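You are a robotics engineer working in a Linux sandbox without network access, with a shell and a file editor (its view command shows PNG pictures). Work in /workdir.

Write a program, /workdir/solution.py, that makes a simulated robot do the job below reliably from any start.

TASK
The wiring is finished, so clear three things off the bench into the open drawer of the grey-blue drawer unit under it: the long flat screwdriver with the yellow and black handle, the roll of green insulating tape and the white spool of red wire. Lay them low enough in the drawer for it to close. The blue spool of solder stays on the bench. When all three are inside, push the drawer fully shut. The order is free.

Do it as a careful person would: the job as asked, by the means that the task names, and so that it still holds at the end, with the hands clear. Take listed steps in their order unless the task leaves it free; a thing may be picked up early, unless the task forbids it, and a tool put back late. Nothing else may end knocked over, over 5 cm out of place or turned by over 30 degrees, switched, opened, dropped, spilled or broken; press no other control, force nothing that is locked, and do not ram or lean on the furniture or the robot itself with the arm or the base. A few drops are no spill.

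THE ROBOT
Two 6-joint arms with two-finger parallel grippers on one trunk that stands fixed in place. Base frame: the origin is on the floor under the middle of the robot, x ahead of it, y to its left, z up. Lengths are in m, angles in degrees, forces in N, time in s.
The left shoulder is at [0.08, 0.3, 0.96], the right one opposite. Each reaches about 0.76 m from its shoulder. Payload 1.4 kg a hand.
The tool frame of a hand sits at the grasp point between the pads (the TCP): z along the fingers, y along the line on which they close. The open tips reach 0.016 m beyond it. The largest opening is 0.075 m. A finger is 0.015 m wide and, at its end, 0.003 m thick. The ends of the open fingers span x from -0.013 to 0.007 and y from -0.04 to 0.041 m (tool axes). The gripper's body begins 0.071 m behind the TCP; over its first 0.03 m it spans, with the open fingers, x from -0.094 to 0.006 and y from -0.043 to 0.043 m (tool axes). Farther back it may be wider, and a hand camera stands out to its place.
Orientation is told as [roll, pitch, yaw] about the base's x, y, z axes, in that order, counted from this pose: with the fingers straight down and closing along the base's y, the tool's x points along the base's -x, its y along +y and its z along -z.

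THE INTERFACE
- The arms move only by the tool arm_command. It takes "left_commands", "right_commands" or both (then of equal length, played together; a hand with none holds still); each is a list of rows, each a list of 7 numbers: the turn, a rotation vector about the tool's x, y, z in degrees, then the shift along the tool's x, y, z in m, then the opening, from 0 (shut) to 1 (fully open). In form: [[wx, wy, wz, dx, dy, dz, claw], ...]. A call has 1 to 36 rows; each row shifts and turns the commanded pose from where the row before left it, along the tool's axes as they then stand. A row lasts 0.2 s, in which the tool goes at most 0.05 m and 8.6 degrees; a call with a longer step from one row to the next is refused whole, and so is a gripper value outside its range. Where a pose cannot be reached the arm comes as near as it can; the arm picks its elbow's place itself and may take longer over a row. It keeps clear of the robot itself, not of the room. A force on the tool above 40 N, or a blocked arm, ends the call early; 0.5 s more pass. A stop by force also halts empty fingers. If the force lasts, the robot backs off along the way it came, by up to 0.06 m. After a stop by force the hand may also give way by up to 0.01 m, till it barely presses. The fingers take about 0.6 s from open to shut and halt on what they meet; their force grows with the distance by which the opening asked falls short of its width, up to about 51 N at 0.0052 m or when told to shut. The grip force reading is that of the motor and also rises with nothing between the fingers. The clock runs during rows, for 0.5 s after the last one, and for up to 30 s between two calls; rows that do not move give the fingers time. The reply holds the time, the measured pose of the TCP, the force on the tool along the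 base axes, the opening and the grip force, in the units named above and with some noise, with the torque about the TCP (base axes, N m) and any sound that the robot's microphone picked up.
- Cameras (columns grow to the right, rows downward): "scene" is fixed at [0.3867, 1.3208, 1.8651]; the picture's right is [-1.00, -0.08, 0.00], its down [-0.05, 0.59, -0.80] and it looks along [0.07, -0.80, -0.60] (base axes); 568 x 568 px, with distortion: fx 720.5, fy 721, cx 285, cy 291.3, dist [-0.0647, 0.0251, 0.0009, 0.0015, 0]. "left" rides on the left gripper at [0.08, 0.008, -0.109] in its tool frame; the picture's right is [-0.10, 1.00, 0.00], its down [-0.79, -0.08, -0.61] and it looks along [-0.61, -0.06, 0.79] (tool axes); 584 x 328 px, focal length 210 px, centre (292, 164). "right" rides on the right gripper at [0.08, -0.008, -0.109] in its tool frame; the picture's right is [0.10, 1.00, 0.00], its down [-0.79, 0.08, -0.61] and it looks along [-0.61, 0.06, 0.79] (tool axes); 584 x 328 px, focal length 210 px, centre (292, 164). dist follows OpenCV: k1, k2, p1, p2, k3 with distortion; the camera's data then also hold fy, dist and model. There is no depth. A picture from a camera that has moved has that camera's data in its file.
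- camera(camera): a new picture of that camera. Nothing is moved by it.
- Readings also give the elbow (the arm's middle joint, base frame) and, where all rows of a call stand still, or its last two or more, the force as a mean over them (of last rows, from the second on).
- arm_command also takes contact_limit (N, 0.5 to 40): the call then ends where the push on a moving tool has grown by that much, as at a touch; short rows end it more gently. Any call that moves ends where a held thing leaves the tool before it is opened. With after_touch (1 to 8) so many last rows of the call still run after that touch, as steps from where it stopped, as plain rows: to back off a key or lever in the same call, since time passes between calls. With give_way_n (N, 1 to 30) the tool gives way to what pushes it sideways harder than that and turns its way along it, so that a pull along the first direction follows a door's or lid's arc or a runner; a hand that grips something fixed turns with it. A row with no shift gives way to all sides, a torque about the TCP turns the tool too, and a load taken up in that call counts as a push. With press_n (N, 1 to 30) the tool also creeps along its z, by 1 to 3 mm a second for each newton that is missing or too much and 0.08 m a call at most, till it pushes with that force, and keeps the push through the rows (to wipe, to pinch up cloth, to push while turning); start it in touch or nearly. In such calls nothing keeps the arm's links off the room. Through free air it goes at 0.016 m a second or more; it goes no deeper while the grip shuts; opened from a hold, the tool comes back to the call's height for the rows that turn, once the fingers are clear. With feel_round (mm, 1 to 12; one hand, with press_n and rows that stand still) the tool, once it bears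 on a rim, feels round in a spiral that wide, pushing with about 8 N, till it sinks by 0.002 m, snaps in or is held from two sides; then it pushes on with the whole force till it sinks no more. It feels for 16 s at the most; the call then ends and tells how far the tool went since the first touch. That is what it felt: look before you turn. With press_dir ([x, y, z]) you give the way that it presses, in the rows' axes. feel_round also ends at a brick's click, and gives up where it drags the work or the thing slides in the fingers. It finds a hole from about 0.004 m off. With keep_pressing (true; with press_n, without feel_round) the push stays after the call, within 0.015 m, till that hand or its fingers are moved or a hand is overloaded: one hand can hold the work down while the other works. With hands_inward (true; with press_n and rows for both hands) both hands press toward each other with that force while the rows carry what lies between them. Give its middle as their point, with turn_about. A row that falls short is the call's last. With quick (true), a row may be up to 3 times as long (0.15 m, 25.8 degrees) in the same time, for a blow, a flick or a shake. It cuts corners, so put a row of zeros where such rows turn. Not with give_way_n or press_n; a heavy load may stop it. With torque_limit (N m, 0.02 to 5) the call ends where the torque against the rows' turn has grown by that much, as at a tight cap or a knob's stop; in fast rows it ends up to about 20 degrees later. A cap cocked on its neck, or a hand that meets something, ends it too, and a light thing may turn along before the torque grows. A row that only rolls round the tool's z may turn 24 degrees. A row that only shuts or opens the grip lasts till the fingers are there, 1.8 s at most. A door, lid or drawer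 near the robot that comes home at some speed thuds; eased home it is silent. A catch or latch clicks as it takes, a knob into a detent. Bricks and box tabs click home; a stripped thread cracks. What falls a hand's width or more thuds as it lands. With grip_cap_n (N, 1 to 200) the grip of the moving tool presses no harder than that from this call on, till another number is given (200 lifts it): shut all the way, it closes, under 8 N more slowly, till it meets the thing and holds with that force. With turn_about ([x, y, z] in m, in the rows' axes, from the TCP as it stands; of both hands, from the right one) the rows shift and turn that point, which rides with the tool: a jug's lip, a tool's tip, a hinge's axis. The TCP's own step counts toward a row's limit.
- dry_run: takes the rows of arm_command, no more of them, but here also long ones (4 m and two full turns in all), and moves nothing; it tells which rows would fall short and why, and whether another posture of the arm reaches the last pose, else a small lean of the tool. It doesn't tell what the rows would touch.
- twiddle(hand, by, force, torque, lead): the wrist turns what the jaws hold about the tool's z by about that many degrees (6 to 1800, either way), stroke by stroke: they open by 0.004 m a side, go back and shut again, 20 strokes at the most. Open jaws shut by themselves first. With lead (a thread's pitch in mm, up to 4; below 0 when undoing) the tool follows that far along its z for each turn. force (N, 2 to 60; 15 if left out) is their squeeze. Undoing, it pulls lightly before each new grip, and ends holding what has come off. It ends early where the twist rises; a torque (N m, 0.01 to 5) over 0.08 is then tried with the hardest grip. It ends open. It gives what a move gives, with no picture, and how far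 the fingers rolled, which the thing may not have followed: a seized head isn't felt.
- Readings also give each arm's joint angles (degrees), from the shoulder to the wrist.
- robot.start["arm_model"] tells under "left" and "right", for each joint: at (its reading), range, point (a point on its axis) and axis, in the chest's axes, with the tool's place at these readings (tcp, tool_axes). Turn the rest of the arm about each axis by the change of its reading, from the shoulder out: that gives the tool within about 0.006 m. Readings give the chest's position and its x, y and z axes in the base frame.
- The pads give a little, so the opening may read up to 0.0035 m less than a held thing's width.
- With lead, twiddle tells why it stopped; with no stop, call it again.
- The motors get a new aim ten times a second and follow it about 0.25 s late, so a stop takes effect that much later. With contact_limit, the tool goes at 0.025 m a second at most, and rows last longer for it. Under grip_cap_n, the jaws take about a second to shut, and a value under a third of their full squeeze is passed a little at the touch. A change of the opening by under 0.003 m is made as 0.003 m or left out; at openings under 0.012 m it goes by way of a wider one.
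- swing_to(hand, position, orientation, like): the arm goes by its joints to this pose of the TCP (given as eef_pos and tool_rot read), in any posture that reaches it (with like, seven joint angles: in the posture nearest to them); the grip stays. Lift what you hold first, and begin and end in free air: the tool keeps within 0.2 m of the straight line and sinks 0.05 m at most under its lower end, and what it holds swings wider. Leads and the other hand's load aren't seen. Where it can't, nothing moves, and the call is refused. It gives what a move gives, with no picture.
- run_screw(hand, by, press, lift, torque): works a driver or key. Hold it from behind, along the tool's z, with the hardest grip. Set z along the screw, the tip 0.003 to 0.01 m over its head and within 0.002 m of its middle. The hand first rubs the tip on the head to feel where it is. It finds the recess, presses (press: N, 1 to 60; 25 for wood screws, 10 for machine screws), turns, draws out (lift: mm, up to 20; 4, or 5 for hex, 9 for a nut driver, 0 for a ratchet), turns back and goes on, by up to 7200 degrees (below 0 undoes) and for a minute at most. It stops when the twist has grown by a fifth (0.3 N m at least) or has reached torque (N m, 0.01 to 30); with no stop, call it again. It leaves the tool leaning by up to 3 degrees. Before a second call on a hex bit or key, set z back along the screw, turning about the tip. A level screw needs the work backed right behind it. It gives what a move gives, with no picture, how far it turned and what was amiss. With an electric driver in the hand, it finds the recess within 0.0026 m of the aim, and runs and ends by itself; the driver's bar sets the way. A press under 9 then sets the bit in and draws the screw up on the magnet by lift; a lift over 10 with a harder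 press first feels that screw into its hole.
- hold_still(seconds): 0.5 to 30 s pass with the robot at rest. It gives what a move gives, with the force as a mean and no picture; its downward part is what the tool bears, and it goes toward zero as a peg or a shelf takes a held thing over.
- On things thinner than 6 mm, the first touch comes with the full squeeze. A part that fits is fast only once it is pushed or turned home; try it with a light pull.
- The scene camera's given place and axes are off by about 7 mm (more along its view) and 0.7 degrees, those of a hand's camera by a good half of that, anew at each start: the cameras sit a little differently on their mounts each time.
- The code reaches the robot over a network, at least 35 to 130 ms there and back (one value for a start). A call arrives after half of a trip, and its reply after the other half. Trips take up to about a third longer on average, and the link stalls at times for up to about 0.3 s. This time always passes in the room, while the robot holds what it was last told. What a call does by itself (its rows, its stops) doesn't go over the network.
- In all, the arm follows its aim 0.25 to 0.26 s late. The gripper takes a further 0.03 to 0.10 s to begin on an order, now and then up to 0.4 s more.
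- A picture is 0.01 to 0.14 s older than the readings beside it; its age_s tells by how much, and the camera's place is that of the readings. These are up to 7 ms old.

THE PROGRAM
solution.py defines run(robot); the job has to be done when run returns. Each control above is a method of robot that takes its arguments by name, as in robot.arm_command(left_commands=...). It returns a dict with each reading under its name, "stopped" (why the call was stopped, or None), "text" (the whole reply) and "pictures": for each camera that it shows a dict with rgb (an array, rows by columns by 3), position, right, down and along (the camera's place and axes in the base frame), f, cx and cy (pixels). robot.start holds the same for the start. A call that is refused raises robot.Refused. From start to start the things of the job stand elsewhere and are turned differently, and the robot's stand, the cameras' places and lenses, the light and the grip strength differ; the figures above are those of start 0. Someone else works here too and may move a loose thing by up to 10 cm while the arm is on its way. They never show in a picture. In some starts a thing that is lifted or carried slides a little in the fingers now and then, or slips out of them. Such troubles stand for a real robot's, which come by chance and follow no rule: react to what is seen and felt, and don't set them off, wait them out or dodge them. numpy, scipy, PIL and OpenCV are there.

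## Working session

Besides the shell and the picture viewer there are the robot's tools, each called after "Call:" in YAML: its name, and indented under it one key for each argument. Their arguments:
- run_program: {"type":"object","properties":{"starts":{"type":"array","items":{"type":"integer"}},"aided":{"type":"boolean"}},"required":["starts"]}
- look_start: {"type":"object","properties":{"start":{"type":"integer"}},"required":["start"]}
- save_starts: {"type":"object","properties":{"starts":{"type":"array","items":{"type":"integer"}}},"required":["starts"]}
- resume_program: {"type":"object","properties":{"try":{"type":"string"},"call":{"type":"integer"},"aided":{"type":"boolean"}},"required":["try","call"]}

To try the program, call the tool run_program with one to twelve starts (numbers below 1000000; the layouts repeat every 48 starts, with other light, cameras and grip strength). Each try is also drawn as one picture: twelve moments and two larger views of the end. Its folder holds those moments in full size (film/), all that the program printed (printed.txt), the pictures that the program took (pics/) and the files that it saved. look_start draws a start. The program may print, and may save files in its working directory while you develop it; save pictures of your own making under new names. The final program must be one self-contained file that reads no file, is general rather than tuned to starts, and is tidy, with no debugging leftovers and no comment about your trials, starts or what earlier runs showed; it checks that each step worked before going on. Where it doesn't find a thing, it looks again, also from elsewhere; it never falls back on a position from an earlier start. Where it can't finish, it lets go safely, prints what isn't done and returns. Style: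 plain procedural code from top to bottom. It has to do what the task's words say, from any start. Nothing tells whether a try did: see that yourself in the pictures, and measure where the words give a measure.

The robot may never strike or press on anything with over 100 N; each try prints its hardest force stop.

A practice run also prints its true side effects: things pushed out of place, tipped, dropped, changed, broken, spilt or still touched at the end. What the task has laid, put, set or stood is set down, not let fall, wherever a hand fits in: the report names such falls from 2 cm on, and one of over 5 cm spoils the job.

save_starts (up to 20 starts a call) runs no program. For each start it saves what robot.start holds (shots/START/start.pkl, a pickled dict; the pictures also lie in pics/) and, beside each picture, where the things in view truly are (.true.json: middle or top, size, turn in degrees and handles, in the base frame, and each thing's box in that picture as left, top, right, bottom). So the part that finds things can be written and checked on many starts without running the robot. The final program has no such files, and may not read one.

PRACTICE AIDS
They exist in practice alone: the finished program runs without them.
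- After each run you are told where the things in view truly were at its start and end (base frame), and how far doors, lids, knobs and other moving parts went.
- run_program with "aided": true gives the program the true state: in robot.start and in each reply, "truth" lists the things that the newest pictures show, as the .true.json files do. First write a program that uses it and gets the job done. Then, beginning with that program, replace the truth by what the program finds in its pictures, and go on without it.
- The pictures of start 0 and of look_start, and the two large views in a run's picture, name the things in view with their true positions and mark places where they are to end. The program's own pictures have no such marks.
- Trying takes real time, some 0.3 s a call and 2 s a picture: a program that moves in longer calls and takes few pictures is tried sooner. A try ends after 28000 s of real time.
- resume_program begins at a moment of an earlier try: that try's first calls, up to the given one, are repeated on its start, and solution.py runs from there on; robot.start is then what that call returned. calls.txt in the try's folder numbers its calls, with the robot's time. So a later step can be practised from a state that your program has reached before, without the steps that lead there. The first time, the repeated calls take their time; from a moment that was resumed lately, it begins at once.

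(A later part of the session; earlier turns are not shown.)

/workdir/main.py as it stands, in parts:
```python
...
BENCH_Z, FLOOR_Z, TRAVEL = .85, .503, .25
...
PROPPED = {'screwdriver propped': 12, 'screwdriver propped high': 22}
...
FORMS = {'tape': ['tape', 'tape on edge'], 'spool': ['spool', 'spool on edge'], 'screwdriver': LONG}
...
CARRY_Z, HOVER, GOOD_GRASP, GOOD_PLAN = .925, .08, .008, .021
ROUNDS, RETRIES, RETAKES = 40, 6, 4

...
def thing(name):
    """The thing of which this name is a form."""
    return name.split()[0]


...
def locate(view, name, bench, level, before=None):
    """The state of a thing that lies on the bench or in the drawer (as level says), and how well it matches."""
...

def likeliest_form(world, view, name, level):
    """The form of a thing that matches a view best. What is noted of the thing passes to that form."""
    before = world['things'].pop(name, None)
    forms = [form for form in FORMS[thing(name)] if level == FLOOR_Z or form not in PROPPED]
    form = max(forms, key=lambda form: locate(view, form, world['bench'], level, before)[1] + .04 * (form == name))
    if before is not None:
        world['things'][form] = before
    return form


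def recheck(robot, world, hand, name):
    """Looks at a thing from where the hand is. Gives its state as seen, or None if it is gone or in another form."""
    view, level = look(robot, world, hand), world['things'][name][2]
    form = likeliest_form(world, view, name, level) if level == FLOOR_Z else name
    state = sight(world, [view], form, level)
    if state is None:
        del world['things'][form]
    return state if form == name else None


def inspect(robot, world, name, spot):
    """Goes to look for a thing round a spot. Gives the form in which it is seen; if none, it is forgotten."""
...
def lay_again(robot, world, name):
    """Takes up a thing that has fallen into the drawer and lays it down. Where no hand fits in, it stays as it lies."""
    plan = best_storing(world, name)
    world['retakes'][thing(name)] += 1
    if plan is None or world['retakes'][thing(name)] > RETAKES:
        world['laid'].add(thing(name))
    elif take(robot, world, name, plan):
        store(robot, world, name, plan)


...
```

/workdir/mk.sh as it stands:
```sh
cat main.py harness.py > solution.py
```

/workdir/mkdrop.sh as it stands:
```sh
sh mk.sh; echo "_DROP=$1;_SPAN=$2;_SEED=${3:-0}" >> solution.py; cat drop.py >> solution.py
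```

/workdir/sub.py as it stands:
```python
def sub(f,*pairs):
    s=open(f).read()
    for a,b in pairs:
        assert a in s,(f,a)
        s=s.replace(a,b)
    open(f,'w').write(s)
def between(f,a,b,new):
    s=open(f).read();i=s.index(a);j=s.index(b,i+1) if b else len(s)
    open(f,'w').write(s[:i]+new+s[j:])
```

```bash
cd /workdir && grep -v " move " runs/036_start543/trace.txt | cut -c1-200 | head -90; cat pick.py
```

```text
survey 
  #1 >> ['left hand out of reach, approached as far as the arm can: row 2 (row 2: joint 4 at its end (1 is at the shoulder); short by 0.016 m and 0.0 degrees)']
  #2 >> ['right hand out of reach, approached as far as the arm can: row 2 (row 2: joint 4 at its end (1 is at the shoulder); short by 0.015 m and 0.0 degrees)']
  #4 picture 0 left
  #6 picture 1 left
  #9 picture 2 right
  #11 picture 3 right
  #13 picture 4 scene
  see tape ([0.716 0.065 0.850 -6 0 0],0.999) err [-1, 10, 0]
  see tape ([0.716 0.065 0.850 -6 0 0],0.999) err [-1, 10, 0]
  see tape ([0.726 0.051 0.848 -14 -1 -1],0.615) err [9, -4, -2]
  see tape ([0.688 0.042 0.849 13 0 0],0.704) err [-29, -13, -1]
-> True
search spool
  park 
  -> None
  #14 picture 5 scene
  inspect spool [0.609, -0.064, 0.85]
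    #16 picture 6 left
  -> None
  inspect spool [0.807, 0.133, 0.85]
  -> None
  inspect spool [0.425, -0.248, 0.85]
    park 
    -> None
    #19 picture 7 right
  -> None
  inspect spool [0.354, -0.008, 0.503]
    park 
    -> None
    #23 picture 8 left
    see spool ([0.315 -0.003 0.492 -0 1 -0],0.720) err [-4, -6, -11]
    see spool ([0.315 -0.003 0.492 -0 1 -0],0.720) err [-4, -6, -11]
  -> spool
-> None
search screwdriver
  park 
  -> None
  #26 picture 9 scene
  inspect screwdriver [0.609, -0.064, 0.85]
    #28 picture 10 left
  -> None
  inspect screwdriver [0.807, 0.133, 0.85]
  -> None
  inspect screwdriver [0.425, -0.248, 0.85]
    park 
    -> None
    #31 picture 11 right
  -> None
  inspect screwdriver [0.354, -0.008, 0.503]
    park 
    -> None
    #35 picture 12 left
    see screwdriver ([0.382 -0.005 0.503 113 -1 -0],0.474) err [4, -27, 0] 1 tilt81
    see screwdriver propped ([0.385 -0.016 0.499 108 -8 -3],0.724) err [7, -38, -4] -4 tilt81
    see screwdriver propped high ([0.376 0.012 0.496 106 -2 -1],0.643) err [-2, -10, -7] -6 tilt81
    see screwdriver propped ([0.385 -0.016 0.499 108 -8 -3],0.724) err [7, -38, -4] -4 tilt81
  -> screwdriver propped
-> None
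lay_again spool
  best_storing spool -> None (0.2s)
-> None
lay_again screwdriver propped
  best_storing screwdriver propped -> None (0.3s)
-> None
best_storing tape -> None (0.0s)
plan_pull tape -> {score:-0.228 hand:left first:[0.729 0.061 0.876 -110 63 0] last:[0.619 0.070 0.876 -110 63 0]} (0.8s)
pull_nearer tape {score:-0.228 hand:left first:[0.729 0.061 0.876 -110 63 0] last:[0.619 0.070 0.876 -110 63 0]}
  #38 picture 13 left
  see tape ([0.728 0.049 0.840 -4 0 0],0.974) err [11, -6, -10]
  #42 picture 14 left
  see tape ([0.723 0.045 0.845 -4 0 0],0.941) err [6, -10, -5]
  #48 picture 15 left
  see tape ([0.613 0.074 0.842 -6 0 0],0.968) err [7, -7, -8]
-> None
best_storing tape -> {hold:(0,0.019) width:0.062 opening:0.075 score:0.027 hand:left grasp:[0.610 0.075 0.869 -20 0 40] merit:0.019 way:<(4, 6)> form:tape state:[0.460 0.141 0.503 60 0 0]} (0.8s)
take tape {hold:(0,0.019) width:0.062 opening:0.075 score:0.027 hand:left grasp:[0.610 0.075 0.869 -20 0 40] merit:0.019 way:<(4, 6)> form:tape state:[0.460 0.141 0.503 60 0 0]}
  #50 picture 16 left
  see tape ([0.614 0.080 0.843 -12 0 0],0.946) err [8, -1, -7]
  #53 picture 17 left
  see tape ([0.614 0.079 0.845 -3 0 0],0.819) err [8, -2, -5]
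  #55 picture 18 left
  see tape ([0.613 0.079 0.846 -4 -0 0],0.692) err [7, -2, -4]
-> True
store tape {hold:(0,0.019) width:0.062 opening:0.075 score:0.027 hand:left grasp:[0.610 0.075 0.869 -20 0 40] merit:0.019 way:<(4, 6)> form:tape state:[0.460 0.141 0.503 60 0 0]}
  set_down left 0.062 [0.459 0.139 0.522 60 0 20] [-0.014 -0.014 0.000 0 0 0]
  -> None
  #73 picture 19 left
  #75 picture 20 left
  see tape ([0.454 0.134 0.498 0 -0 0],0.665) err [1, -1, -5]
# python pick.py RUN i j k ... -> pics/a.jpg
import sys
from common import *
ims=[]
for a in sys.argv[1:]:
    if not a.isdigit(): L=pickle.load(open('runs/'+a+'/log.pkl','rb'));continue
    tag,c,r=L[int(a)];im=r['pictures'][c]['rgb'][:,:,::-1].copy()
    if c=='scene': im=cv2.resize(im[120:448],(584,328))
    cv2.putText(im,tag,(5,20),0,.7,(0,0,255),2);ims.append(im)
sheet(ims,3,'pics/a.jpg')
```

```bash
cd /workdir && cat > e13.py <<'E'
from sub import *
between('main.py','def likeliest_form(','def recheck(','''def likeliest_form(world, view, name, level):
    """The form of a thing that fits a view best with the least camera error. What is noted of it passes to that form."""
    before, scores = world['things'].pop(name, None), {name: 0}
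    for form in FORMS[thing(name)]:
        if level == FLOOR_Z or form not in PROPPED:
            state, found = locate(view, form, world['bench'], level, before)
            if found:
                scores[form] = found - .02 * np.linalg.norm(state[4:]) + .04 * (form == name)
    form = max(scores, key=scores.get)
    if before is not None:
        world['things'][form] = before
    return form


''')
sub('main.py',("""    if plan is None or world['retakes'][thing(name)] > RETAKES:
        world['laid'].add(thing(name))
""","""    if world['retakes'][thing(name)] > RETAKES:
        world['laid'].add(thing(name))
    elif plan is None:
        inspect(robot, world, name, world['things'][name][:3])
"""),('"""The form of a thing that fits a view best with the least camera error. What is noted of it passes to that form."""','"""The form of a thing that fits a view best with the least camera error. Its noted state passes to that form."""'),
("ROUNDS, RETRIES, RETAKES = 40, 6, 4","ROUNDS, RETRIES, RETAKES = 50, 6, 6"))
E
python e13.py; awk 'length>120' main.py; sh mk.sh; python pick.py 036_start543 8 12
```

```text
(no output)
```

Call:
resume_program:
  try: "034_start543"
  call: 59
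  aided: true

```text
start 543: the program ran to its end; ended at 408 s after 179 calls; force stops 0; side effects: none; picture: runs/037_start543/film.png
truly, at the start (base frame, m): flat screwdriver middle [0.521, -0.118, 0.865], turned -92.0 degrees; second drawer inside top [0.479, -0.013, 0.503], turned -135.0 degrees; insulating tape middle [0.717, 0.055, 0.859], turned -25.0 degrees; spool of red wire middle [0.502, -0.317, 0.864], turned 106.0 degrees; second drawer middle [0.439, 0.027, 0.511], slid to 0.25 (shut 0.0, open 0.395); hot glue gun middle [0.661, -0.397, 0.865], turned 126.0 degrees; glue gun trigger middle [0.653, -0.394, 0.865], turned to -0.0 degrees (shut 0.0, open 24.0); spool of solder middle [0.721, -0.24, 0.864], turned -135.0 degrees; glue gun cord middle [0.7, -0.509, 0.857]; top drawer middle [0.616, -0.149, 0.616], slid to 0.0 (shut 0.0, open 0.395); brass tip cleaner middle [0.753, -0.131, 0.859], turned -135.0 degrees; tip cleaner tray middle [0.753, -0.131, 0.854], turned -135.0 degrees; fume fan switch middle [0.685, -0.593, 0.864], turned to -12.0 degrees (shut -12.0, open 12.0); used carbon filter middle [0.733, -0.578, 0.954]; test amplifier middle [0.838, -0.343, 0.873], turned -135.0 degrees
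truly, at the end (base frame, m): flat screwdriver middle [0.642, -0.095, 0.513], turned -172.0 degrees; insulating tape middle [0.598, -0.019, 0.512], turned -55.0 degrees; spool of red wire middle [0.484, -0.177, 0.517], turned -162.0 degrees; second drawer middle [0.616, -0.149, 0.511], slid to -0.0 (shut 0.0, open 0.395)
truly, parts that move: second drawer slides from 0 (shut) to 395 (open) mm: 250 at the start, 0 to 250.1 on the way, -0 at the end; glue gun trigger turns from 0 (shut) to 24 (open) degrees: -0 at the start, -0 to -0 on the way, -0 at the end; top drawer slides from 0 (shut) to 395 (open) mm: 0 at the start, 0 to 0 on the way, 0 at the end; fume fan switch turns from -12 (shut) to 12 (open) degrees: -12 at the start, -12 to -12 on the way, -12 at the end; third drawer slides from 0 (shut) to 395 (open) mm: 0 at the start, 0 to 0 on the way, 0 at the end; bottom drawer slides from 0 (shut) to 395 (open) mm: 0 at the start, 0 to 0 on the way, 0 at the end; amplifier gain knob turns from 0 (shut) to 270 (open) degrees: 0 at the start, 0 to 0 on the way, 0 at the end
```

```bash
cd /workdir && awk '/^lay_again/{p=1} p' runs/037_start543/trace.txt | cut -c1-190 | grep -v "picture" | head -120
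```

```text
lay_again spool
  best_storing spool -> None (0.2s)
  inspect spool [0.314, -0.002, 0.503]
    #36 t181.8 l move [0.353 0.068 0.925 -90 0 25] off [-2, 3, -5] [0, 0, 0] F[-1, 1, -2] w0.0 g44 elb101
    #37 t183.1 l move [0.333 0.071 0.925 -105 0 25] off [1, 3, -4] [1, -1, 0] F[3, -2, -2] w0.0 g43 elb101
    #38 t185.4 l move [0.333 0.071 0.669 -105 0 25] off [-1, 1, 4] [0, 0, 0] F[-4, 3, 4] w0.0 g44 elb118
    see spool ([0.314 0.001 0.494 -3 1 -0],0.727) err [-5, -2, -9]
    see spool ([0.314 0.001 0.494 -3 1 -0],0.727) err [-5, -2, -9]
  -> spool
-> None
lay_again screwdriver propped high
  best_storing screwdriver propped high -> {hold:(0.042,0.018) width:0.026 opening:0.044 score:0.022 hand:left grasp:[0.365 0.048 0.549 -73 15 15] merit:0.016 way:<(4, 6)> form:screwdriver s
  take screwdriver propped high {hold:(0.042,0.018) width:0.026 opening:0.044 score:0.022 hand:left grasp:[0.365 0.048 0.549 -73 15 15] merit:0.016 way:<(4, 6)> form:screwdriver state:[0.526
    #40 t190.1 l move [0.333 0.071 0.925 -105 0 25] off [-1, 3, -5] [0, -1, 0] F[-1, 1, -3] w0.0 g43 elb101
    #41 t192.6 l move [0.340 0.062 0.925 -73 15 15] off [-1, 3, 0] [0, 0, 0] F[0, 2, 0] w44.5 g0 elb106
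    #42 t195.1 l move [0.340 0.062 0.643 -73 15 15] off [-1, -1, 4] [0, 0, 1] F[-2, 2, 4] w44.5 g0 elb121
    see screwdriver ([0.398 -0.018 0.498 106 -8 -4],0.697) err [20, -40, -5] -6 tilt81
    see screwdriver propped ([0.391 -0.001 0.497 108 -5 -3],0.774) err [13, -23, -6] -4 tilt81
    see screwdriver propped high ([0.382 0.020 0.497 110 -1 -1],0.652) err [4, -2, -6] -2 tilt81
    see screwdriver propped high ([0.382 0.020 0.497 110 -1 -1],0.652) err [4, -2, -6] -2 tilt81
    #44 t198.0 l move [0.359 0.061 0.572 -70 15 15] off [-1, -2, 3] [0, 0, 0] F[-2, 1, 4] w44.5 g0 elb109
    see screwdriver propped high ([0.381 0.019 0.493 109 1 -1],0.750) err [3, -3, -10] -3 tilt81
    #46 t199.5 l move [0.369 0.056 0.536 -71 15 15] off [0, -3, 4] [0, 0, 0] F[-2, 2, 6] w44.5 g0 elb101
    see screwdriver propped high ([0.382 0.012 0.491 109 1 -0],0.636) err [4, -10, -12] -3 tilt81
    #48 t201.0 l move [0.369 0.056 0.536 -71 15 15] off [2, -4, 4] [0, 0, 0] F[-1, 1, 2] w25.5 g32 elb100
  -> True
  store screwdriver propped high {hold:(0.042,0.018) width:0.026 opening:0.044 score:0.022 hand:left grasp:[0.365 0.048 0.549 -73 15 15] merit:0.016 way:<(4, 6)> form:screwdriver state:[0.52
    #49 >> ['stopped in row 5 (left hand): the held thing left the tool; the commanded pose is now the measured one']
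    #49 t203.4 l move [0.353 0.065 0.585 -71 15 15] off [0, 0, 0] [0, 0, 0] F[1, 0, 0] w0.0 g44 elb112 STOPPED
    #50 t204.8 l move [0.345 0.066 0.634 -71 15 15] off [0, 1, -4] [0, 0, 0] F[2, -2, -4] w44.0 g0 elb119
    see screwdriver propped high ([0.379 0.032 0.497 112 -2 -2],0.735) err [4, -9, -6] -3 tilt81
  -> None
-> None
lay_again spool
  best_storing spool -> None (0.2s)
  inspect spool [0.314, 0.001, 0.503]
    #52 t207.7 l move [0.345 0.066 0.925 -71 15 15] off [-1, 2, -5] [-1, 0, -1] F[1, 1, -2] w44.0 g0 elb106
    #53 t210.2 l move [0.333 0.074 0.925 -105 0 25] off [-1, 1, -1] [0, 0, 0] F[-7, 2, -1] w0.0 g44 elb102
    #54 t212.5 l move [0.333 0.074 0.669 -105 0 25] off [-2, 0, 3] [0, 0, 0] F[-3, 2, 4] w0.0 g44 elb119
    see spool ([0.317 0.004 0.495 2 1 -0],0.717) err [-2, 1, -8]
    see spool ([0.317 0.004 0.495 2 1 -0],0.717) err [-2, 1, -8]
  -> spool
-> None
lay_again screwdriver propped high
  best_storing screwdriver propped high -> {hold:(0.042,0.018) width:0.026 opening:0.044 score:0.027 hand:left grasp:[0.365 0.066 0.549 -68 10 10] merit:0.019 way:<(4, 6)> form:screwdriver s
  take screwdriver propped high {hold:(0.042,0.018) width:0.026 opening:0.044 score:0.027 hand:left grasp:[0.365 0.066 0.549 -68 10 10] merit:0.019 way:<(4, 6)> form:screwdriver state:[0.526
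    #56 t217.5 l move [0.333 0.074 0.925 -105 0 25] off [-1, 2, -6] [0, -1, -1] F[-1, 0, -3] w0.0 g44 elb102
    #57 t220.0 l move [0.347 0.074 0.925 -68 10 10] off [0, 1, 1] [0, 0, 0] F[-5, 6, -2] w44.0 g0 elb97
    #58 t222.5 l move [0.347 0.074 0.646 -68 10 10] off [-1, 0, 3] [0, 0, 0] F[-2, 2, 4] w44.0 g0 elb113
    see screwdriver ([0.395 0.003 0.498 110 -9 -4],0.681) err [20, -38, -5] -5 tilt81
    see screwdriver propped ([0.388 0.017 0.496 112 -7 -3],0.786) err [13, -24, -7] -3 tilt81
    see screwdriver propped high ([0.379 0.033 0.498 112 -3 -2],0.668) err [4, -8, -5] -3 tilt81
    see screwdriver propped high ([0.379 0.033 0.498 112 -3 -2],0.668) err [4, -8, -5] -3 tilt81
    #60 t225.3 l move [0.359 0.071 0.574 -68 10 10] off [0, -1, 4] [0, 0, 0] F[-2, 1, 4] w44.0 g0 elb103
    see screwdriver propped high ([0.378 0.036 0.496 112 -1 -1],0.663) err [3, -5, -7] -3 tilt81
    #62 t226.9 l move [0.364 0.071 0.538 -68 10 10] off [-1, -1, 4] [0, 0, 0] F[-1, 2, 4] w44.0 g0 elb97
    see screwdriver propped high ([0.377 0.035 0.495 112 -1 -1],0.726) err [2, -6, -8] -3 tilt81
    #64 t228.4 l move [0.364 0.071 0.538 -68 10 10] off [-1, -1, 2] [0, 0, 0] F[-2, 2, 3] w26.0 g31 elb97
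  -> True
  store screwdriver propped high {hold:(0.042,0.018) width:0.026 opening:0.044 score:0.027 hand:left grasp:[0.365 0.066 0.549 -68 10 10] merit:0.019 way:<(4, 6)> form:screwdriver state:[0.52
    #65 t230.8 l move [0.345 0.078 0.638 -67 10 10] off [-1, 3, -5] [0, 0, -1] F[2, -2, -5] w26.0 g30 elb113
    #66 t233.7 l move [0.345 0.078 0.925 -67 10 10] off [-2, 2, -8] [0, -1, -1] F[0, 0, -3] w26.0 g31 elb99
    #67 t238.2 l move [0.426 0.150 0.924 10 -20 30] off [-3, -1, -5] [0, 1, -1] F[6, -3, 0] w23.8 g30 elb117
    #68 t241.4 l move [0.426 0.150 0.614 10 -20 30] off [-3, 2, 1] [0, 1, -1] F[-2, 0, 5] w23.8 g30 elb125
    #69 t243.6 l move [0.482 0.094 0.562 10 -20 30] off [-1, 3, 2] [0, 0, 0] F[-3, 2, 3] w23.8 g31 elb99
    set_down left 0.026 [0.482 0.094 0.521 10 -20 30] [-0.014 -0.014 0.000 0 0 0]
      #70 t244.6 l move [0.482 0.094 0.553 10 -20 30] off [-1, 2, 2] [0, 0, 0] F[-1, 1, 3] w23.8 g30 elb97
      #71 t245.3 l move [0.482 0.094 0.548 10 -20 30] off [-3, 3, 1] [0, 0, -1] F[-2, 1, 2] w23.8 g30 elb97
      #72 t246.1 l move [0.482 0.094 0.543 10 -20 30] off [-3, 3, 1] [0, 0, -1] F[-2, 2, 4] w23.8 g30 elb96
      #73 t246.8 l move [0.482 0.094 0.538 10 -20 30] off [-3, 3, 1] [0, 1, -1] F[-2, 1, 2] w23.8 g30 elb95
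      #74 t248.2 l move [0.482 0.094 0.533 10 -20 30] off [1, 2, 2] [0, 0, 0] F[0, 2, 1] w23.0 g33 elb93
      #75 t248.9 l move [0.482 0.094 0.528 10 -20 30] off [-2, 3, 1] [0, 1, -1] F[-2, 2, 2] w23.0 g32 elb93
      #76 t249.7 l move [0.482 0.094 0.523 10 -20 30] off [-2, 2, 1] [0, 1, -1] F[-2, 1, 4] w23.0 g32 elb92
      #77 t250.5 l move [0.482 0.094 0.518 10 -20 30] off [0, 1, 6] [0, 0, -1] F[-5, 3, 8] w23.0 g32 elb91
      #78 t251.2 l move [0.482 0.094 0.513 10 -20 30] off [4, -1, 11] [0, 0, 0] F[-6, 3, 11] w23.0 g32 elb90
      #79 t252.0 l move [0.482 0.094 0.520 10 -20 30] off [4, -1, 5] [0, 0, 0] F[2, -1, -1] w23.0 g32 elb90
      #80 t253.0 l move [0.482 0.094 0.520 10 -20 30] off [6, -6, 8] [-1, -2, 1] F[1, 0, 3] w40.0 g0 elb91
      #81 t254.7 l move [0.473 0.097 0.572 10 -20 30] off [-2, 1, -4] [0, 0, 0] F[2, -2, -6] w40.0 g0 elb102
    -> None
    #83 t256.6 l move [0.426 0.150 0.614 10 -20 30] off [-4, 1, -5] [0, 0, -1] F[2, -3, -6] w40.0 g0 elb124
    see screwdriver ([0.531 0.085 0.500 185 -1 0],0.768) err [3, -2, -3] -3 tilt115
    see screwdriver ([0.533 0.084 0.501 -176 -1 -1],0.906) err [5, -3, -2] -4 tilt115
  -> None
-> None
lay_again spool
  best_storing spool -> {hold:(0,0.019) width:0.061 opening:0.075 score:0.043 hand:right grasp:[0.316 0.002 0.522 60 0 20] merit:0.021 way:<(4, 6)> form:spool state:[0.317 -0.000 0.503 50 0 
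  take spool {hold:(0,0.019) width:0.061 opening:0.075 score:0.043 hand:right grasp:[0.316 0.002 0.522 60 0 20] merit:0.021 way:<(4, 6)> form:spool state:[0.317 -0.000 0.503 50 0 -0]}
    park 
      #85 t261.8 l move [0.426 0.150 0.925 10 -20 30] off [-1, 1, -6] [0, 0, -1] F[-1, 0, -3] w40.0 g0 elb117
      #86 t265.8 l move [0.180 0.560 0.990 65 0 0] off [1, -3, 0] [0, 0, 0] F[-3, -7, -4] w0.0 g21 elb89
    -> None
    #87 t271.7 r move [0.303 -0.021 0.925 60 0 20] off [-3, -3, -2] [0, 0, 0] F[-4, -6, -3] w74.5 g0 elb103
    #88 t274.5 r move [0.303 -0.021 0.617 60 0 20] off [0, -1, 1] [0, 0, 0] F[-2, -2, 3] w74.5 g0 elb116
    see spool ([0.322 -0.007 0.496 0 -0 -2],0.715) err [0, -7, -7]
    see spool ([0.322 -0.007 0.496 0 -0 -2],0.715) err [0, -7, -7]
    #90 t277.0 r move [0.315 -0.018 0.547 60 0 20] off [0, -3, 1] [0, 0, 0] F[-2, 0, 4] w74.5 g0 elb105
    see spool ([0.323 -0.004 0.497 -10 -0 -3],0.694) err [1, -4, -6]
    #92 t278.5 r move [0.322 -0.003 0.514 60 0 20] off [4, -1, 5] [0, 0, 0] F[-3, -3, 8] w74.5 g0 elb95
    see spool ([0.322 -0.001 0.497 -10 -0 -2],0.567) err [0, -1, -6]
    #94 t279.4 r move [0.317 -0.001 0.511 60 0 20] off [8, -3, 8] [0, 0, 0] F[-1, -5, 9] w74.5 g0 elb95
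    see spool ([0.331 0.017 0.483 -15 -7 1],0.372) err [9, 17, -20]
    #96 t281.2 r move [0.317 -0.001 0.511 60 0 20] off [9, 6, 8] [0, 0, 2] F[-2, -2, 6] w57.0 g20 elb95
  -> True
  store spool {hold:(0,0.019) width:0.061 opening:0.075 score:0.043 hand:right grasp:[0.316 0.002 0.522 60 0 20] merit:0.021 way:<(4, 6)> form:spool state:[0.317 -0.000 0.503 50 0 -0]}
    #97 t283.6 r move [0.312 -0.021 0.614 60 -0 22] off [-4, -4, -8] [0, 0, -1] F[1, 2, -6] w57.0 g21 elb115
    #98 t286.8 r move [0.312 -0.021 0.925 60 -0 22] off [-2, -3, -10] [0, 0, -1] F[0, -1, -3] w57.0 g21 elb103
    #99 t287.9 r move [0.316 -0.002 0.925 50 0 20] off [-3, -3, -3] [0, 0, 0] F[-5, -7, -3] w57.0 g21 elb96
    #100 t291.0 r move [0.316 -0.002 0.615 50 0 20] off [-5, -4, 0] [0, 0, -1] F[-3, -2, 3] w57.0 g20 elb110
    #101 t292.6 r move [0.316 -0.002 0.563 50 0 20] off [-4, -3, -1] [0, 0, -1] F[-2, -2, 4] w57.0 g21 elb104
    set_down right 0.061 [0.316 -0.002 0.522 50 0 20] [0.014 0.014 -0.000 0 0 0]
      #102 t293.6 r move [0.316 -0.002 0.554 50 0 20] off [-3, -3, 0] [0, 0, -1] F[-2, -1, 2] w57.0 g21 elb102
      #103 t294.3 r move [0.316 -0.002 0.549 50 0 20] off [-4, -3, 0] [0, 0, -1] F[-2, 0, 1] w57.0 g21 elb102
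      #104 t295.1 r move [0.316 -0.002 0.544 50 0 20] off [-3, -3, 0] [0, 0, -1] F[-1, -1, 3] w57.0 g21 elb101
      #105 t295.8 r move [0.316 -0.002 0.539 50 0 20] off [-3, -3, 0] [0, 0, -1] F[-2, -1, 2] w57.0 g21 elb100
      #106 t296.6 r move [0.316 -0.002 0.534 50 0 20] off [-3, -3, 0] [0, 0, -1] F[-3, -2, 5] w57.0 g21 elb100
      #107 t297.4 r move [0.316 -0.002 0.529 50 0 20] off [-3, -3, 0] [0, 0, -1] F[-2, -2, 3] w57.0 g21 elb99
      #108 t298.1 r move [0.316 -0.002 0.524 50 0 20] off [-3, -3, 0] [0, 0, -1] F[-3, -1, 2] w57.0 g21 elb98
      #109 t298.9 r move [0.316 -0.002 0.519 50 0 20] off [-2, -2, 1] [0, 0, 0] F[-2, -2, 3] w57.0 g21 elb97
      #110 t299.8 r move [0.316 -0.002 0.514 50 0 20] off [4, 5, 5] [0, 0, 1] F[-1, 0, 2] w57.0 g21 elb96
      #111 t300.5 r move [0.316 -0.002 0.521 50 0 20] off [2, 4, -1] [0, 0, 1] F[2, 2, -2] w57.0 g21 elb96
```

View /workdir/runs/037_start543/film.png

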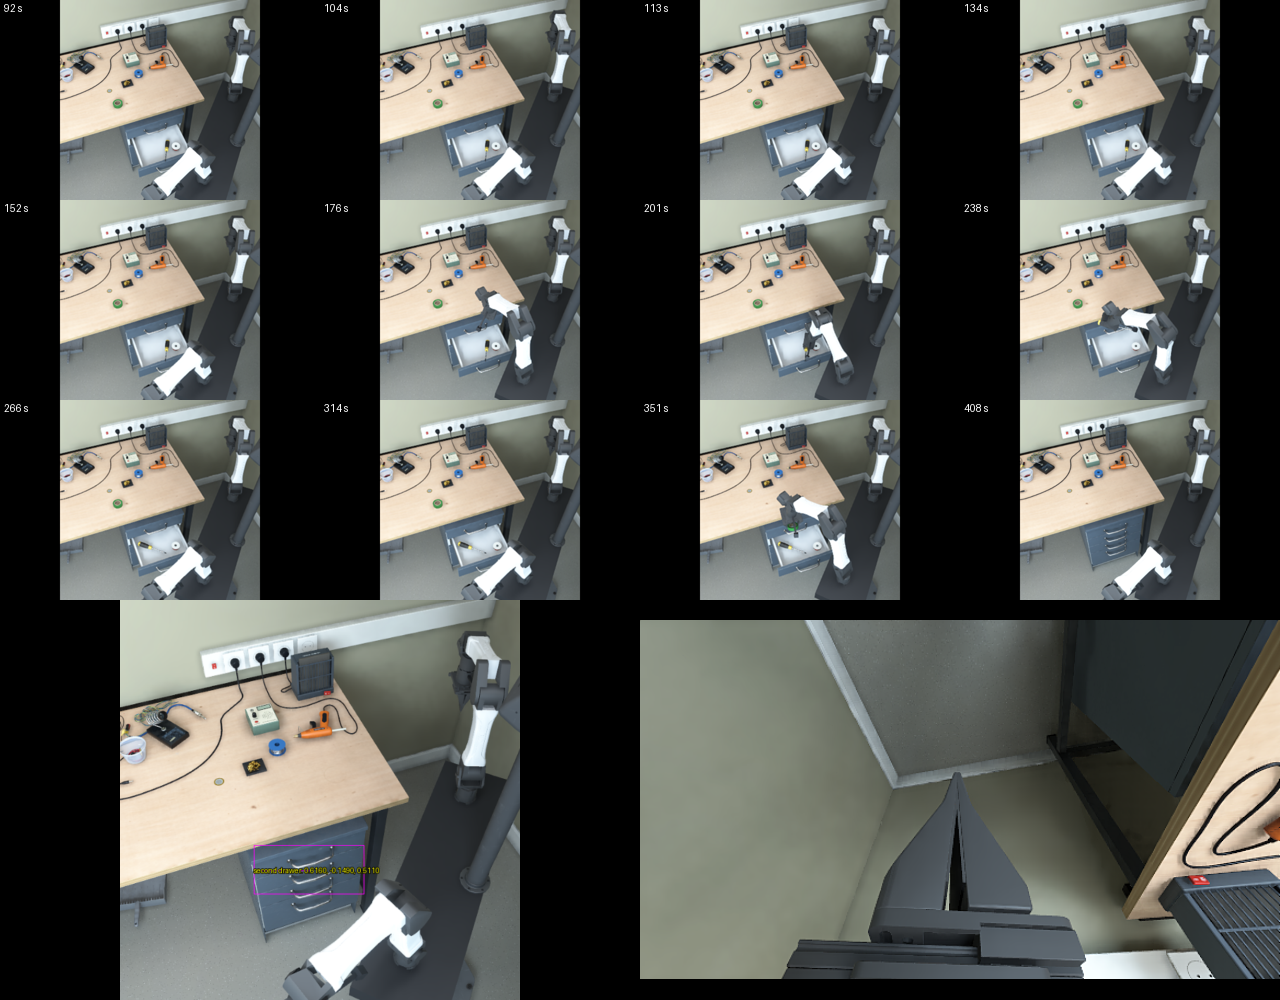

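```bash
cd /workdir && python - <<'E'
from sub import *
sub('main.py',("found - .02 * np.linalg.norm(state[4:]) + .04 * (form == name)","found - .006 * state[4:] @ state[4:] + .04 * (form == name)"))
E
sh mkdrop.sh "['screwdriver']" "(.72,.99)" && cat summ.py | head -30
```

```text
from dv import *
import sys,re
for run in sorted(glob.glob('runs/'+sys.argv[1]+'_*'),key=lambda r:int(r.split('start')[1])):
    s=int(run.split('start')[1]);w=true_world(s);o=[];notes=[];cur='';ws=[]
    for l in open(run+'/trace.txt'):
        m=re.match(r'(lay_again|draw_nearer|take|pull_nearer|search|inspect|store|shut_drawer) ?(\w*)',l)
        if m: cur=m[1];o.append({'lay_again':'L','draw_nearer':'W','take':'T','pull_nearer':'P','search':'?','inspect':'I','store':'S','shut_drawer':'D'}[cur]+m[2][:2]);ws=[]
        if o and l.startswith('-> False'): o[-1]+='x'
        if '>>' in l and 'click' not in l: notes.append((o or ['-'])[-1]+' '+l.strip()[:125])
        if o and 'click' in l: o[-1]+='c'
        m=re.search(r' w([\d.]+) g(\d+)',l)
        if m and cur=='store' and int(m[2])>10:
            ws.append(float(m[1]))
            if abs(ws[-1]-ws[0])>1.5 and '~' not in o[-1]: o[-1]+=f'~{ws[0]}>{ws[-1]}'
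        if 'Error' in l: notes.append(l)
    T={}
    for t,c,r in getlog(run[5:]):
        if 'shut' not in t: T.update({x['name']:x for x in r['truth']})
    e=[]
    for n in N:
        if N[n] in T:
            x=T[N[n]];c=np.array(x['handles'][0] if 'handles' in x else x['centre']);st=np.r_[c[:2],.503,x['yaw'],0,0]
            B=thing_balls(n,st);B[4:,3]=np.minimum(B[4:,3],.004 if n[1]=="c" else 1);g=gap(B,obstacles(dict(bench=w["bench"],things={}))[0])
            e.append(f"{n[:2]} z{x['centre'][2]*1000:.0f} gap{g*1000:.0f}")
    bl=[l for l in open(run+'/trace.txt') if l.startswith('bench')]
    if bl and '[' in bl[0][:8]:
        b=np.array(bl[0].split('[')[1].split(']')[0].split(),float);d=(b-w['bench'])
        e.append(f"bench {d[0]*1000:.0f},{d[1]*1000:.0f},{d[3]:.0f}")
    print(s,' '.join(o),'|',', '.join(e))
    for n in notes[:6]: print('     ',n)
```

Call:
run_program:
  starts: [151,157,163,165,167,170,173,176]
  aided: true

```text
start 151: the program ran to its end; ended at 467 s after 203 calls; force stops 0; side effects: flat screwdriver was dropped, not set down; picture: runs/038_start151/film.png
truly, at the start (base frame, m): flat screwdriver middle [0.609, 0.003, 0.865], turned -15.0 degrees; second drawer inside top [0.548, -0.07, 0.503], turned -90.0 degrees; insulating tape middle [0.64, 0.233, 0.859], turned -48.0 degrees; spool of red wire middle [0.59, -0.329, 0.864], turned -112.0 degrees; second drawer middle [0.491, -0.07, 0.511], slid to 0.25 (shut 0.0, open 0.395); new brass piezo disc middle [0.805, 0.17, 0.85], turned -90.0 degrees
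truly, at the end (base frame, m): flat screwdriver middle [0.606, -0.206, 0.518], turned -171.0 degrees; second drawer inside top [0.548, -0.07, 0.503], turned -90.0 degrees; insulating tape middle [0.433, 0.028, 0.512], turned -148.0 degrees; spool of red wire middle [0.43, -0.178, 0.517], turned -15.0 degrees; second drawer middle [0.491, -0.07, 0.511], slid to 0.2501 (shut 0.0, open 0.395)
truly, parts that move: second drawer slides from 0 (shut) to 395 (open) mm: 250 at the start, 250 to 250.1 on the way, 250.1 at the end; glue gun trigger turns from 0 (shut) to 24 (open) degrees: -0 at the start, -0 to -0 on the way, -0 at the end; top drawer slides from 0 (shut) to 395 (open) mm: 0 at the start, 0 to 0 on the way, 0 at the end; third drawer slides from 0 (shut) to 395 (open) mm: 0 at the start, 0 to 0 on the way, 0 at the end; bottom drawer slides from 0 (shut) to 395 (open) mm: 0 at the start, 0 to 0 on the way, 0 at the end; amplifier power key slides from 0 (shut) to 1 (open) mm: -0 at the start, -0 to -0 on the way, -0 at the end
Not done: the drawer stays open. Not lying low in it: the screwdriver.

start 157: the program ran to its end; ended at 374 s after 196 calls; force stops 0; side effects: flat screwdriver was dropped, not set down; picture: runs/038_start157/film.png
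truly, at the start (base frame, m): flat screwdriver middle [0.642, -0.026, 0.865], turned -50.0 degrees; second drawer inside top [0.548, -0.02, 0.503], turned -90.0 degrees; insulating tape middle [0.729, 0.324, 0.859], turned 121.0 degrees; spool of red wire middle [0.621, -0.3, 0.864], turned 45.0 degrees; second drawer middle [0.491, -0.02, 0.511], slid to 0.25 (shut 0.0, open 0.395); new brass piezo disc middle [0.805, 0.22, 0.85], turned -90.0 degrees
truly, at the end (base frame, m): flat screwdriver middle [0.622, 0.035, 0.51], turned -100.0 degrees; insulating tape middle [0.67, 0.048, 0.512], turned 101.0 degrees; spool of red wire middle [0.659, -0.119, 0.517], turned 136.0 degrees; second drawer middle [0.741, -0.02, 0.511], slid to -0.0 (shut 0.0, open 0.395)
truly, parts that move: second drawer slides from 0 (shut) to 395 (open) mm: 250 at the start, -0 to 250 on the way, -0 at the end; glue gun trigger turns from 0 (shut) to 24 (open) degrees: -0 at the start, -0 to -0 on the way, -0 at the end; top drawer slides from 0 (shut) to 395 (open) mm: 0 at the start, 0 to 0 on the way, 0 at the end; third drawer slides from 0 (shut) to 395 (open) mm: 0 at the start, 0 to 0 on the way, 0 at the end; bottom drawer slides from 0 (shut) to 395 (open) mm: 0 at the start, 0 to 0 on the way, 0 at the end; amplifier gain knob turns from 0 (shut) to 270 (open) degrees: 0 at the start, 0 to 0 on the way, 0 at the end

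start 163: the program ran to its end; ended at 306 s after 163 calls; force stops 0; side effects: none; picture: runs/038_start163/film.png
truly, at the start (base frame, m): flat screwdriver middle [0.642, 0.009, 0.865], turned -4.0 degrees; second drawer inside top [0.548, -0.02, 0.503], turned -90.0 degrees; insulating tape middle [0.663, 0.316, 0.859], turned -115.0 degrees; spool of red wire middle [0.693, -0.22, 0.864], turned -38.0 degrees; second drawer middle [0.491, -0.02, 0.511], slid to 0.25 (shut 0.0, open 0.395); new brass piezo disc middle [0.805, 0.22, 0.85], turned -90.0 degrees
truly, at the end (base frame, m): flat screwdriver middle [0.703, -0.073, 0.518], turned -49.0 degrees; second drawer middle [0.741, -0.02, 0.511], slid to -0.0 (shut 0.0, open 0.395)
truly, parts that move: second drawer slides from 0 (shut) to 395 (open) mm: 250 at the start, -0 to 250.2 on the way, -0 at the end; top drawer slides from 0 (shut) to 395 (open) mm: 0 at the start, 0 to 0 on the way, 0 at the end; third drawer slides from 0 (shut) to 395 (open) mm: 0 at the start, 0 to 0 on the way, 0 at the end; bottom drawer slides from 0 (shut) to 395 (open) mm: 0 at the start, 0 to 0 on the way, 0 at the end; glue gun trigger turns from 0 (shut) to 24 (open) degrees: -0 at the start, -0 to -0 on the way, -0 at the end; amplifier gain knob turns from 0 (shut) to 270 (open) degrees: 0 at the start, 0 to 0 on the way, 0 at the end; fume fan switch turns from -12 (shut) to 12 (open) degrees: -12 at the start, -12 to -12 on the way, -12 at the end

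start 165: the program ran to its end; ended at 330 s after 172 calls; force stops 0; side effects: none; picture: runs/038_start165/film.png
truly, at the start (base frame, m): flat screwdriver middle [0.618, 0.009, 0.865], turned -73.0 degrees; second drawer inside top [0.598, -0.07, 0.503], turned -90.0 degrees; insulating tape middle [0.609, 0.296, 0.859], turned 106.0 degrees; spool of red wire middle [0.669, -0.227, 0.864], turned -104.0 degrees; second drawer middle [0.541, -0.07, 0.511], slid to 0.25 (shut 0.0, open 0.395)
truly, at the end (base frame, m): flat screwdriver middle [0.796, -0.081, 0.518], turned 94.0 degrees; insulating tape middle [0.74, 0.063, 0.512], turned -14.0 degrees; spool of red wire middle [0.732, -0.19, 0.517], turned -34.0 degrees; second drawer middle [0.791, -0.07, 0.511], slid to -0.0 (shut 0.0, open 0.395)
truly, parts that move: second drawer slides from 0 (shut) to 395 (open) mm: 250 at the start, 0 to 250.1 on the way, -0 at the end; top drawer slides from 0 (shut) to 395 (open) mm: 0 at the start, 0 to 0 on the way, 0 at the end; third drawer slides from 0 (shut) to 395 (open) mm: 0 at the start, 0 to 0 on the way, 0 at the end; bottom drawer slides from 0 (shut) to 395 (open) mm: 0 at the start, 0 to 0 on the way, 0 at the end; amplifier power key slides from 0 (shut) to 1 (open) mm: -0 at the start, -0 to -0 on the way, -0 at the end

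start 167: the program ran to its end; ended at 344 s after 194 calls; force stops 0; side effects: flat screwdriver was dropped, not set down; picture: runs/038_start167/film.png
truly, at the start (base frame, m): flat screwdriver middle [0.64, 0.023, 0.865], turned -82.0 degrees; second drawer inside top [0.548, -0.12, 0.503], turned -90.0 degrees; insulating tape middle [0.653, 0.223, 0.859], turned 100.0 degrees; spool of red wire middle [0.664, -0.234, 0.864], turned -100.0 degrees; second drawer middle [0.491, -0.12, 0.511], slid to 0.25 (shut 0.0, open 0.395); new brass piezo disc middle [0.805, 0.12, 0.85], turned -90.0 degrees
truly, at the end (base frame, m): flat screwdriver middle [0.652, -0.126, 0.527], turned -63.0 degrees; insulating tape middle [0.678, -0.01, 0.512], turned 14.0 degrees; spool of red wire middle [0.684, -0.224, 0.517], turned -19.0 degrees; second drawer middle [0.741, -0.12, 0.511], slid to -0.0 (shut 0.0, open 0.395)
truly, parts that move: second drawer slides from 0 (shut) to 395 (open) mm: 250 at the start, -0 to 250.2 on the way, -0 at the end; glue gun trigger turns from 0 (shut) to 24 (open) degrees: -0 at the start, -0 to -0 on the way, -0 at the end; top drawer slides from 0 (shut) to 395 (open) mm: 0 at the start, 0 to 0 on the way, 0 at the end; amplifier power key slides from 0 (shut) to 1 (open) mm: -0 at the start, -0 to -0 on the way, -0 at the end; amplifier gain knob turns from 0 (shut) to 270 (open) degrees: 0 at the start, 0 to 0 on the way, 0 at the end; third drawer slides from 0 (shut) to 395 (open) mm: 0 at the start, 0 to 0 on the way, 0 at the end; bottom drawer slides from 0 (shut) to 395 (open) mm: 0 at the start, 0 to 0 on the way, 0 at the end

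start 170: the program ran to its end; ended at 260 s after 144 calls; force stops 0; side effects: none; picture: runs/038_start170/film.png
truly, at the start (base frame, m): flat screwdriver middle [0.602, 0.099, 0.865], turned 172.0 degrees; second drawer inside top [0.498, -0.07, 0.503], turned -90.0 degrees; insulating tape middle [0.51, 0.261, 0.859], turned 74.0 degrees; spool of red wire middle [0.645, -0.329, 0.864], turned 6.0 degrees; second drawer middle [0.441, -0.07, 0.511], slid to 0.25 (shut 0.0, open 0.395); new brass piezo disc middle [0.755, 0.17, 0.85], turned -90.0 degrees
truly, at the end (base frame, m): flat screwdriver middle [0.637, -0.046, 0.518], turned 61.0 degrees; spool of red wire middle [0.628, -0.187, 0.517], turned 95.0 degrees; second drawer middle [0.691, -0.07, 0.511], slid to -0.0 (shut 0.0, open 0.395)
truly, parts that move: second drawer slides from 0 (shut) to 395 (open) mm: 250 at the start, -0 to 250.1 on the way, -0 at the end; top drawer slides from 0 (shut) to 395 (open) mm: 0 at the start, 0 to 0 on the way, -0 at the end; third drawer slides from 0 (shut) to 395 (open) mm: 0 at the start, 0 to 0 on the way, 0 at the end; bottom drawer slides from 0 (shut) to 395 (open) mm: 0 at the start, 0 to 0 on the way, 0 at the end; glue gun trigger turns from 0 (shut) to 24 (open) degrees: -0 at the start, -0 to -0 on the way, -0 at the end; fume fan switch turns from -12 (shut) to 12 (open) degrees: -12 at the start, -12 to -12 on the way, -12 at the end; amplifier gain knob turns from 0 (shut) to 270 (open) degrees: 0 at the start, 0 to 0 on the way, 0 at the end

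start 173: the program ran to its end; ended at 331 s after 176 calls; force stops 0; side effects: none; picture: runs/038_start173/film.png
truly, at the start (base frame, m): flat screwdriver middle [0.579, 0.134, 0.865], turned 100.0 degrees; second drawer inside top [0.548, -0.02, 0.503], turned -90.0 degrees; insulating tape middle [0.681, 0.121, 0.859], turned -173.0 degrees; spool of red wire middle [0.678, -0.212, 0.864], turned -62.0 degrees; second drawer middle [0.491, -0.02, 0.511], slid to 0.25 (shut 0.0, open 0.395); new brass piezo disc middle [0.805, 0.22, 0.85], turned -90.0 degrees
truly, at the end (base frame, m): flat screwdriver middle [0.741, 0.005, 0.518], turned 59.0 degrees; insulating tape middle [0.676, 0.086, 0.512], turned 108.0 degrees; second drawer middle [0.741, -0.02, 0.511], slid to -0.0 (shut 0.0, open 0.395)
truly, parts that move: second drawer slides from 0 (shut) to 395 (open) mm: 250 at the start, -0 to 250.2 on the way, -0 at the end; top drawer slides from 0 (shut) to 395 (open) mm: 0 at the start, 0 to 0 on the way, 0 at the end; amplifier power key slides from 0 (shut) to 1 (open) mm: -0 at the start, -0 to -0 on the way, -0 at the end; third drawer slides from 0 (shut) to 395 (open) mm: 0 at the start, 0 to 0 on the way, 0 at the end; bottom drawer slides from 0 (shut) to 395 (open) mm: 0 at the start, 0 to 0 on the way, 0 at the end; amplifier gain knob turns from 0 (shut) to 270 (open) degrees: 0 at the start, 0 to 0 on the way, 0 at the end; glue gun trigger turns from 0 (shut) to 24 (open) degrees: -0 at the start, -0 to -0 on the way, -0 at the end

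start 176: the program ran to its end; ended at 373 s after 211 calls; force stops 0; side effects: none; picture: runs/038_start176/film.png
truly, at the start (base frame, m): flat screwdriver middle [0.696, -0.066, 0.865], turned -68.0 degrees; second drawer inside top [0.598, -0.07, 0.503], turned -90.0 degrees; insulating tape middle [0.714, 0.116, 0.859], turned -23.0 degrees; spool of red wire middle [0.748, -0.312, 0.864], turned -121.0 degrees; second drawer middle [0.541, -0.07, 0.511], slid to 0.25 (shut 0.0, open 0.395)
truly, at the end (base frame, m): second drawer middle [0.791, -0.07, 0.511], slid to -0.0 (shut 0.0, open 0.395)
truly, parts that move: second drawer slides from 0 (shut) to 395 (open) mm: 250 at the start, -0 to 250.1 on the way, -0 at the end; top drawer slides from 0 (shut) to 395 (open) mm: 0 at the start, 0 to 0 on the way, 0 at the end; amplifier gain knob turns from 0 (shut) to 270 (open) degrees: 0 at the start, 0 to 0 on the way, 0 at the end; glue gun trigger turns from 0 (shut) to 24 (open) degrees: -0 at the start, -0 to -0 on the way, -0 at the end; third drawer slides from 0 (shut) to 395 (open) mm: 0 at the start, 0 to 0 on the way, 0 at the end; bottom drawer slides from 0 (shut) to 395 (open) mm: 0 at the start, 0 to 0 on the way, 0 at the end; fume fan switch turns from -12 (shut) to 12 (open) degrees: -12 at the start, -12 to -12 on the way, -12 at the end
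```

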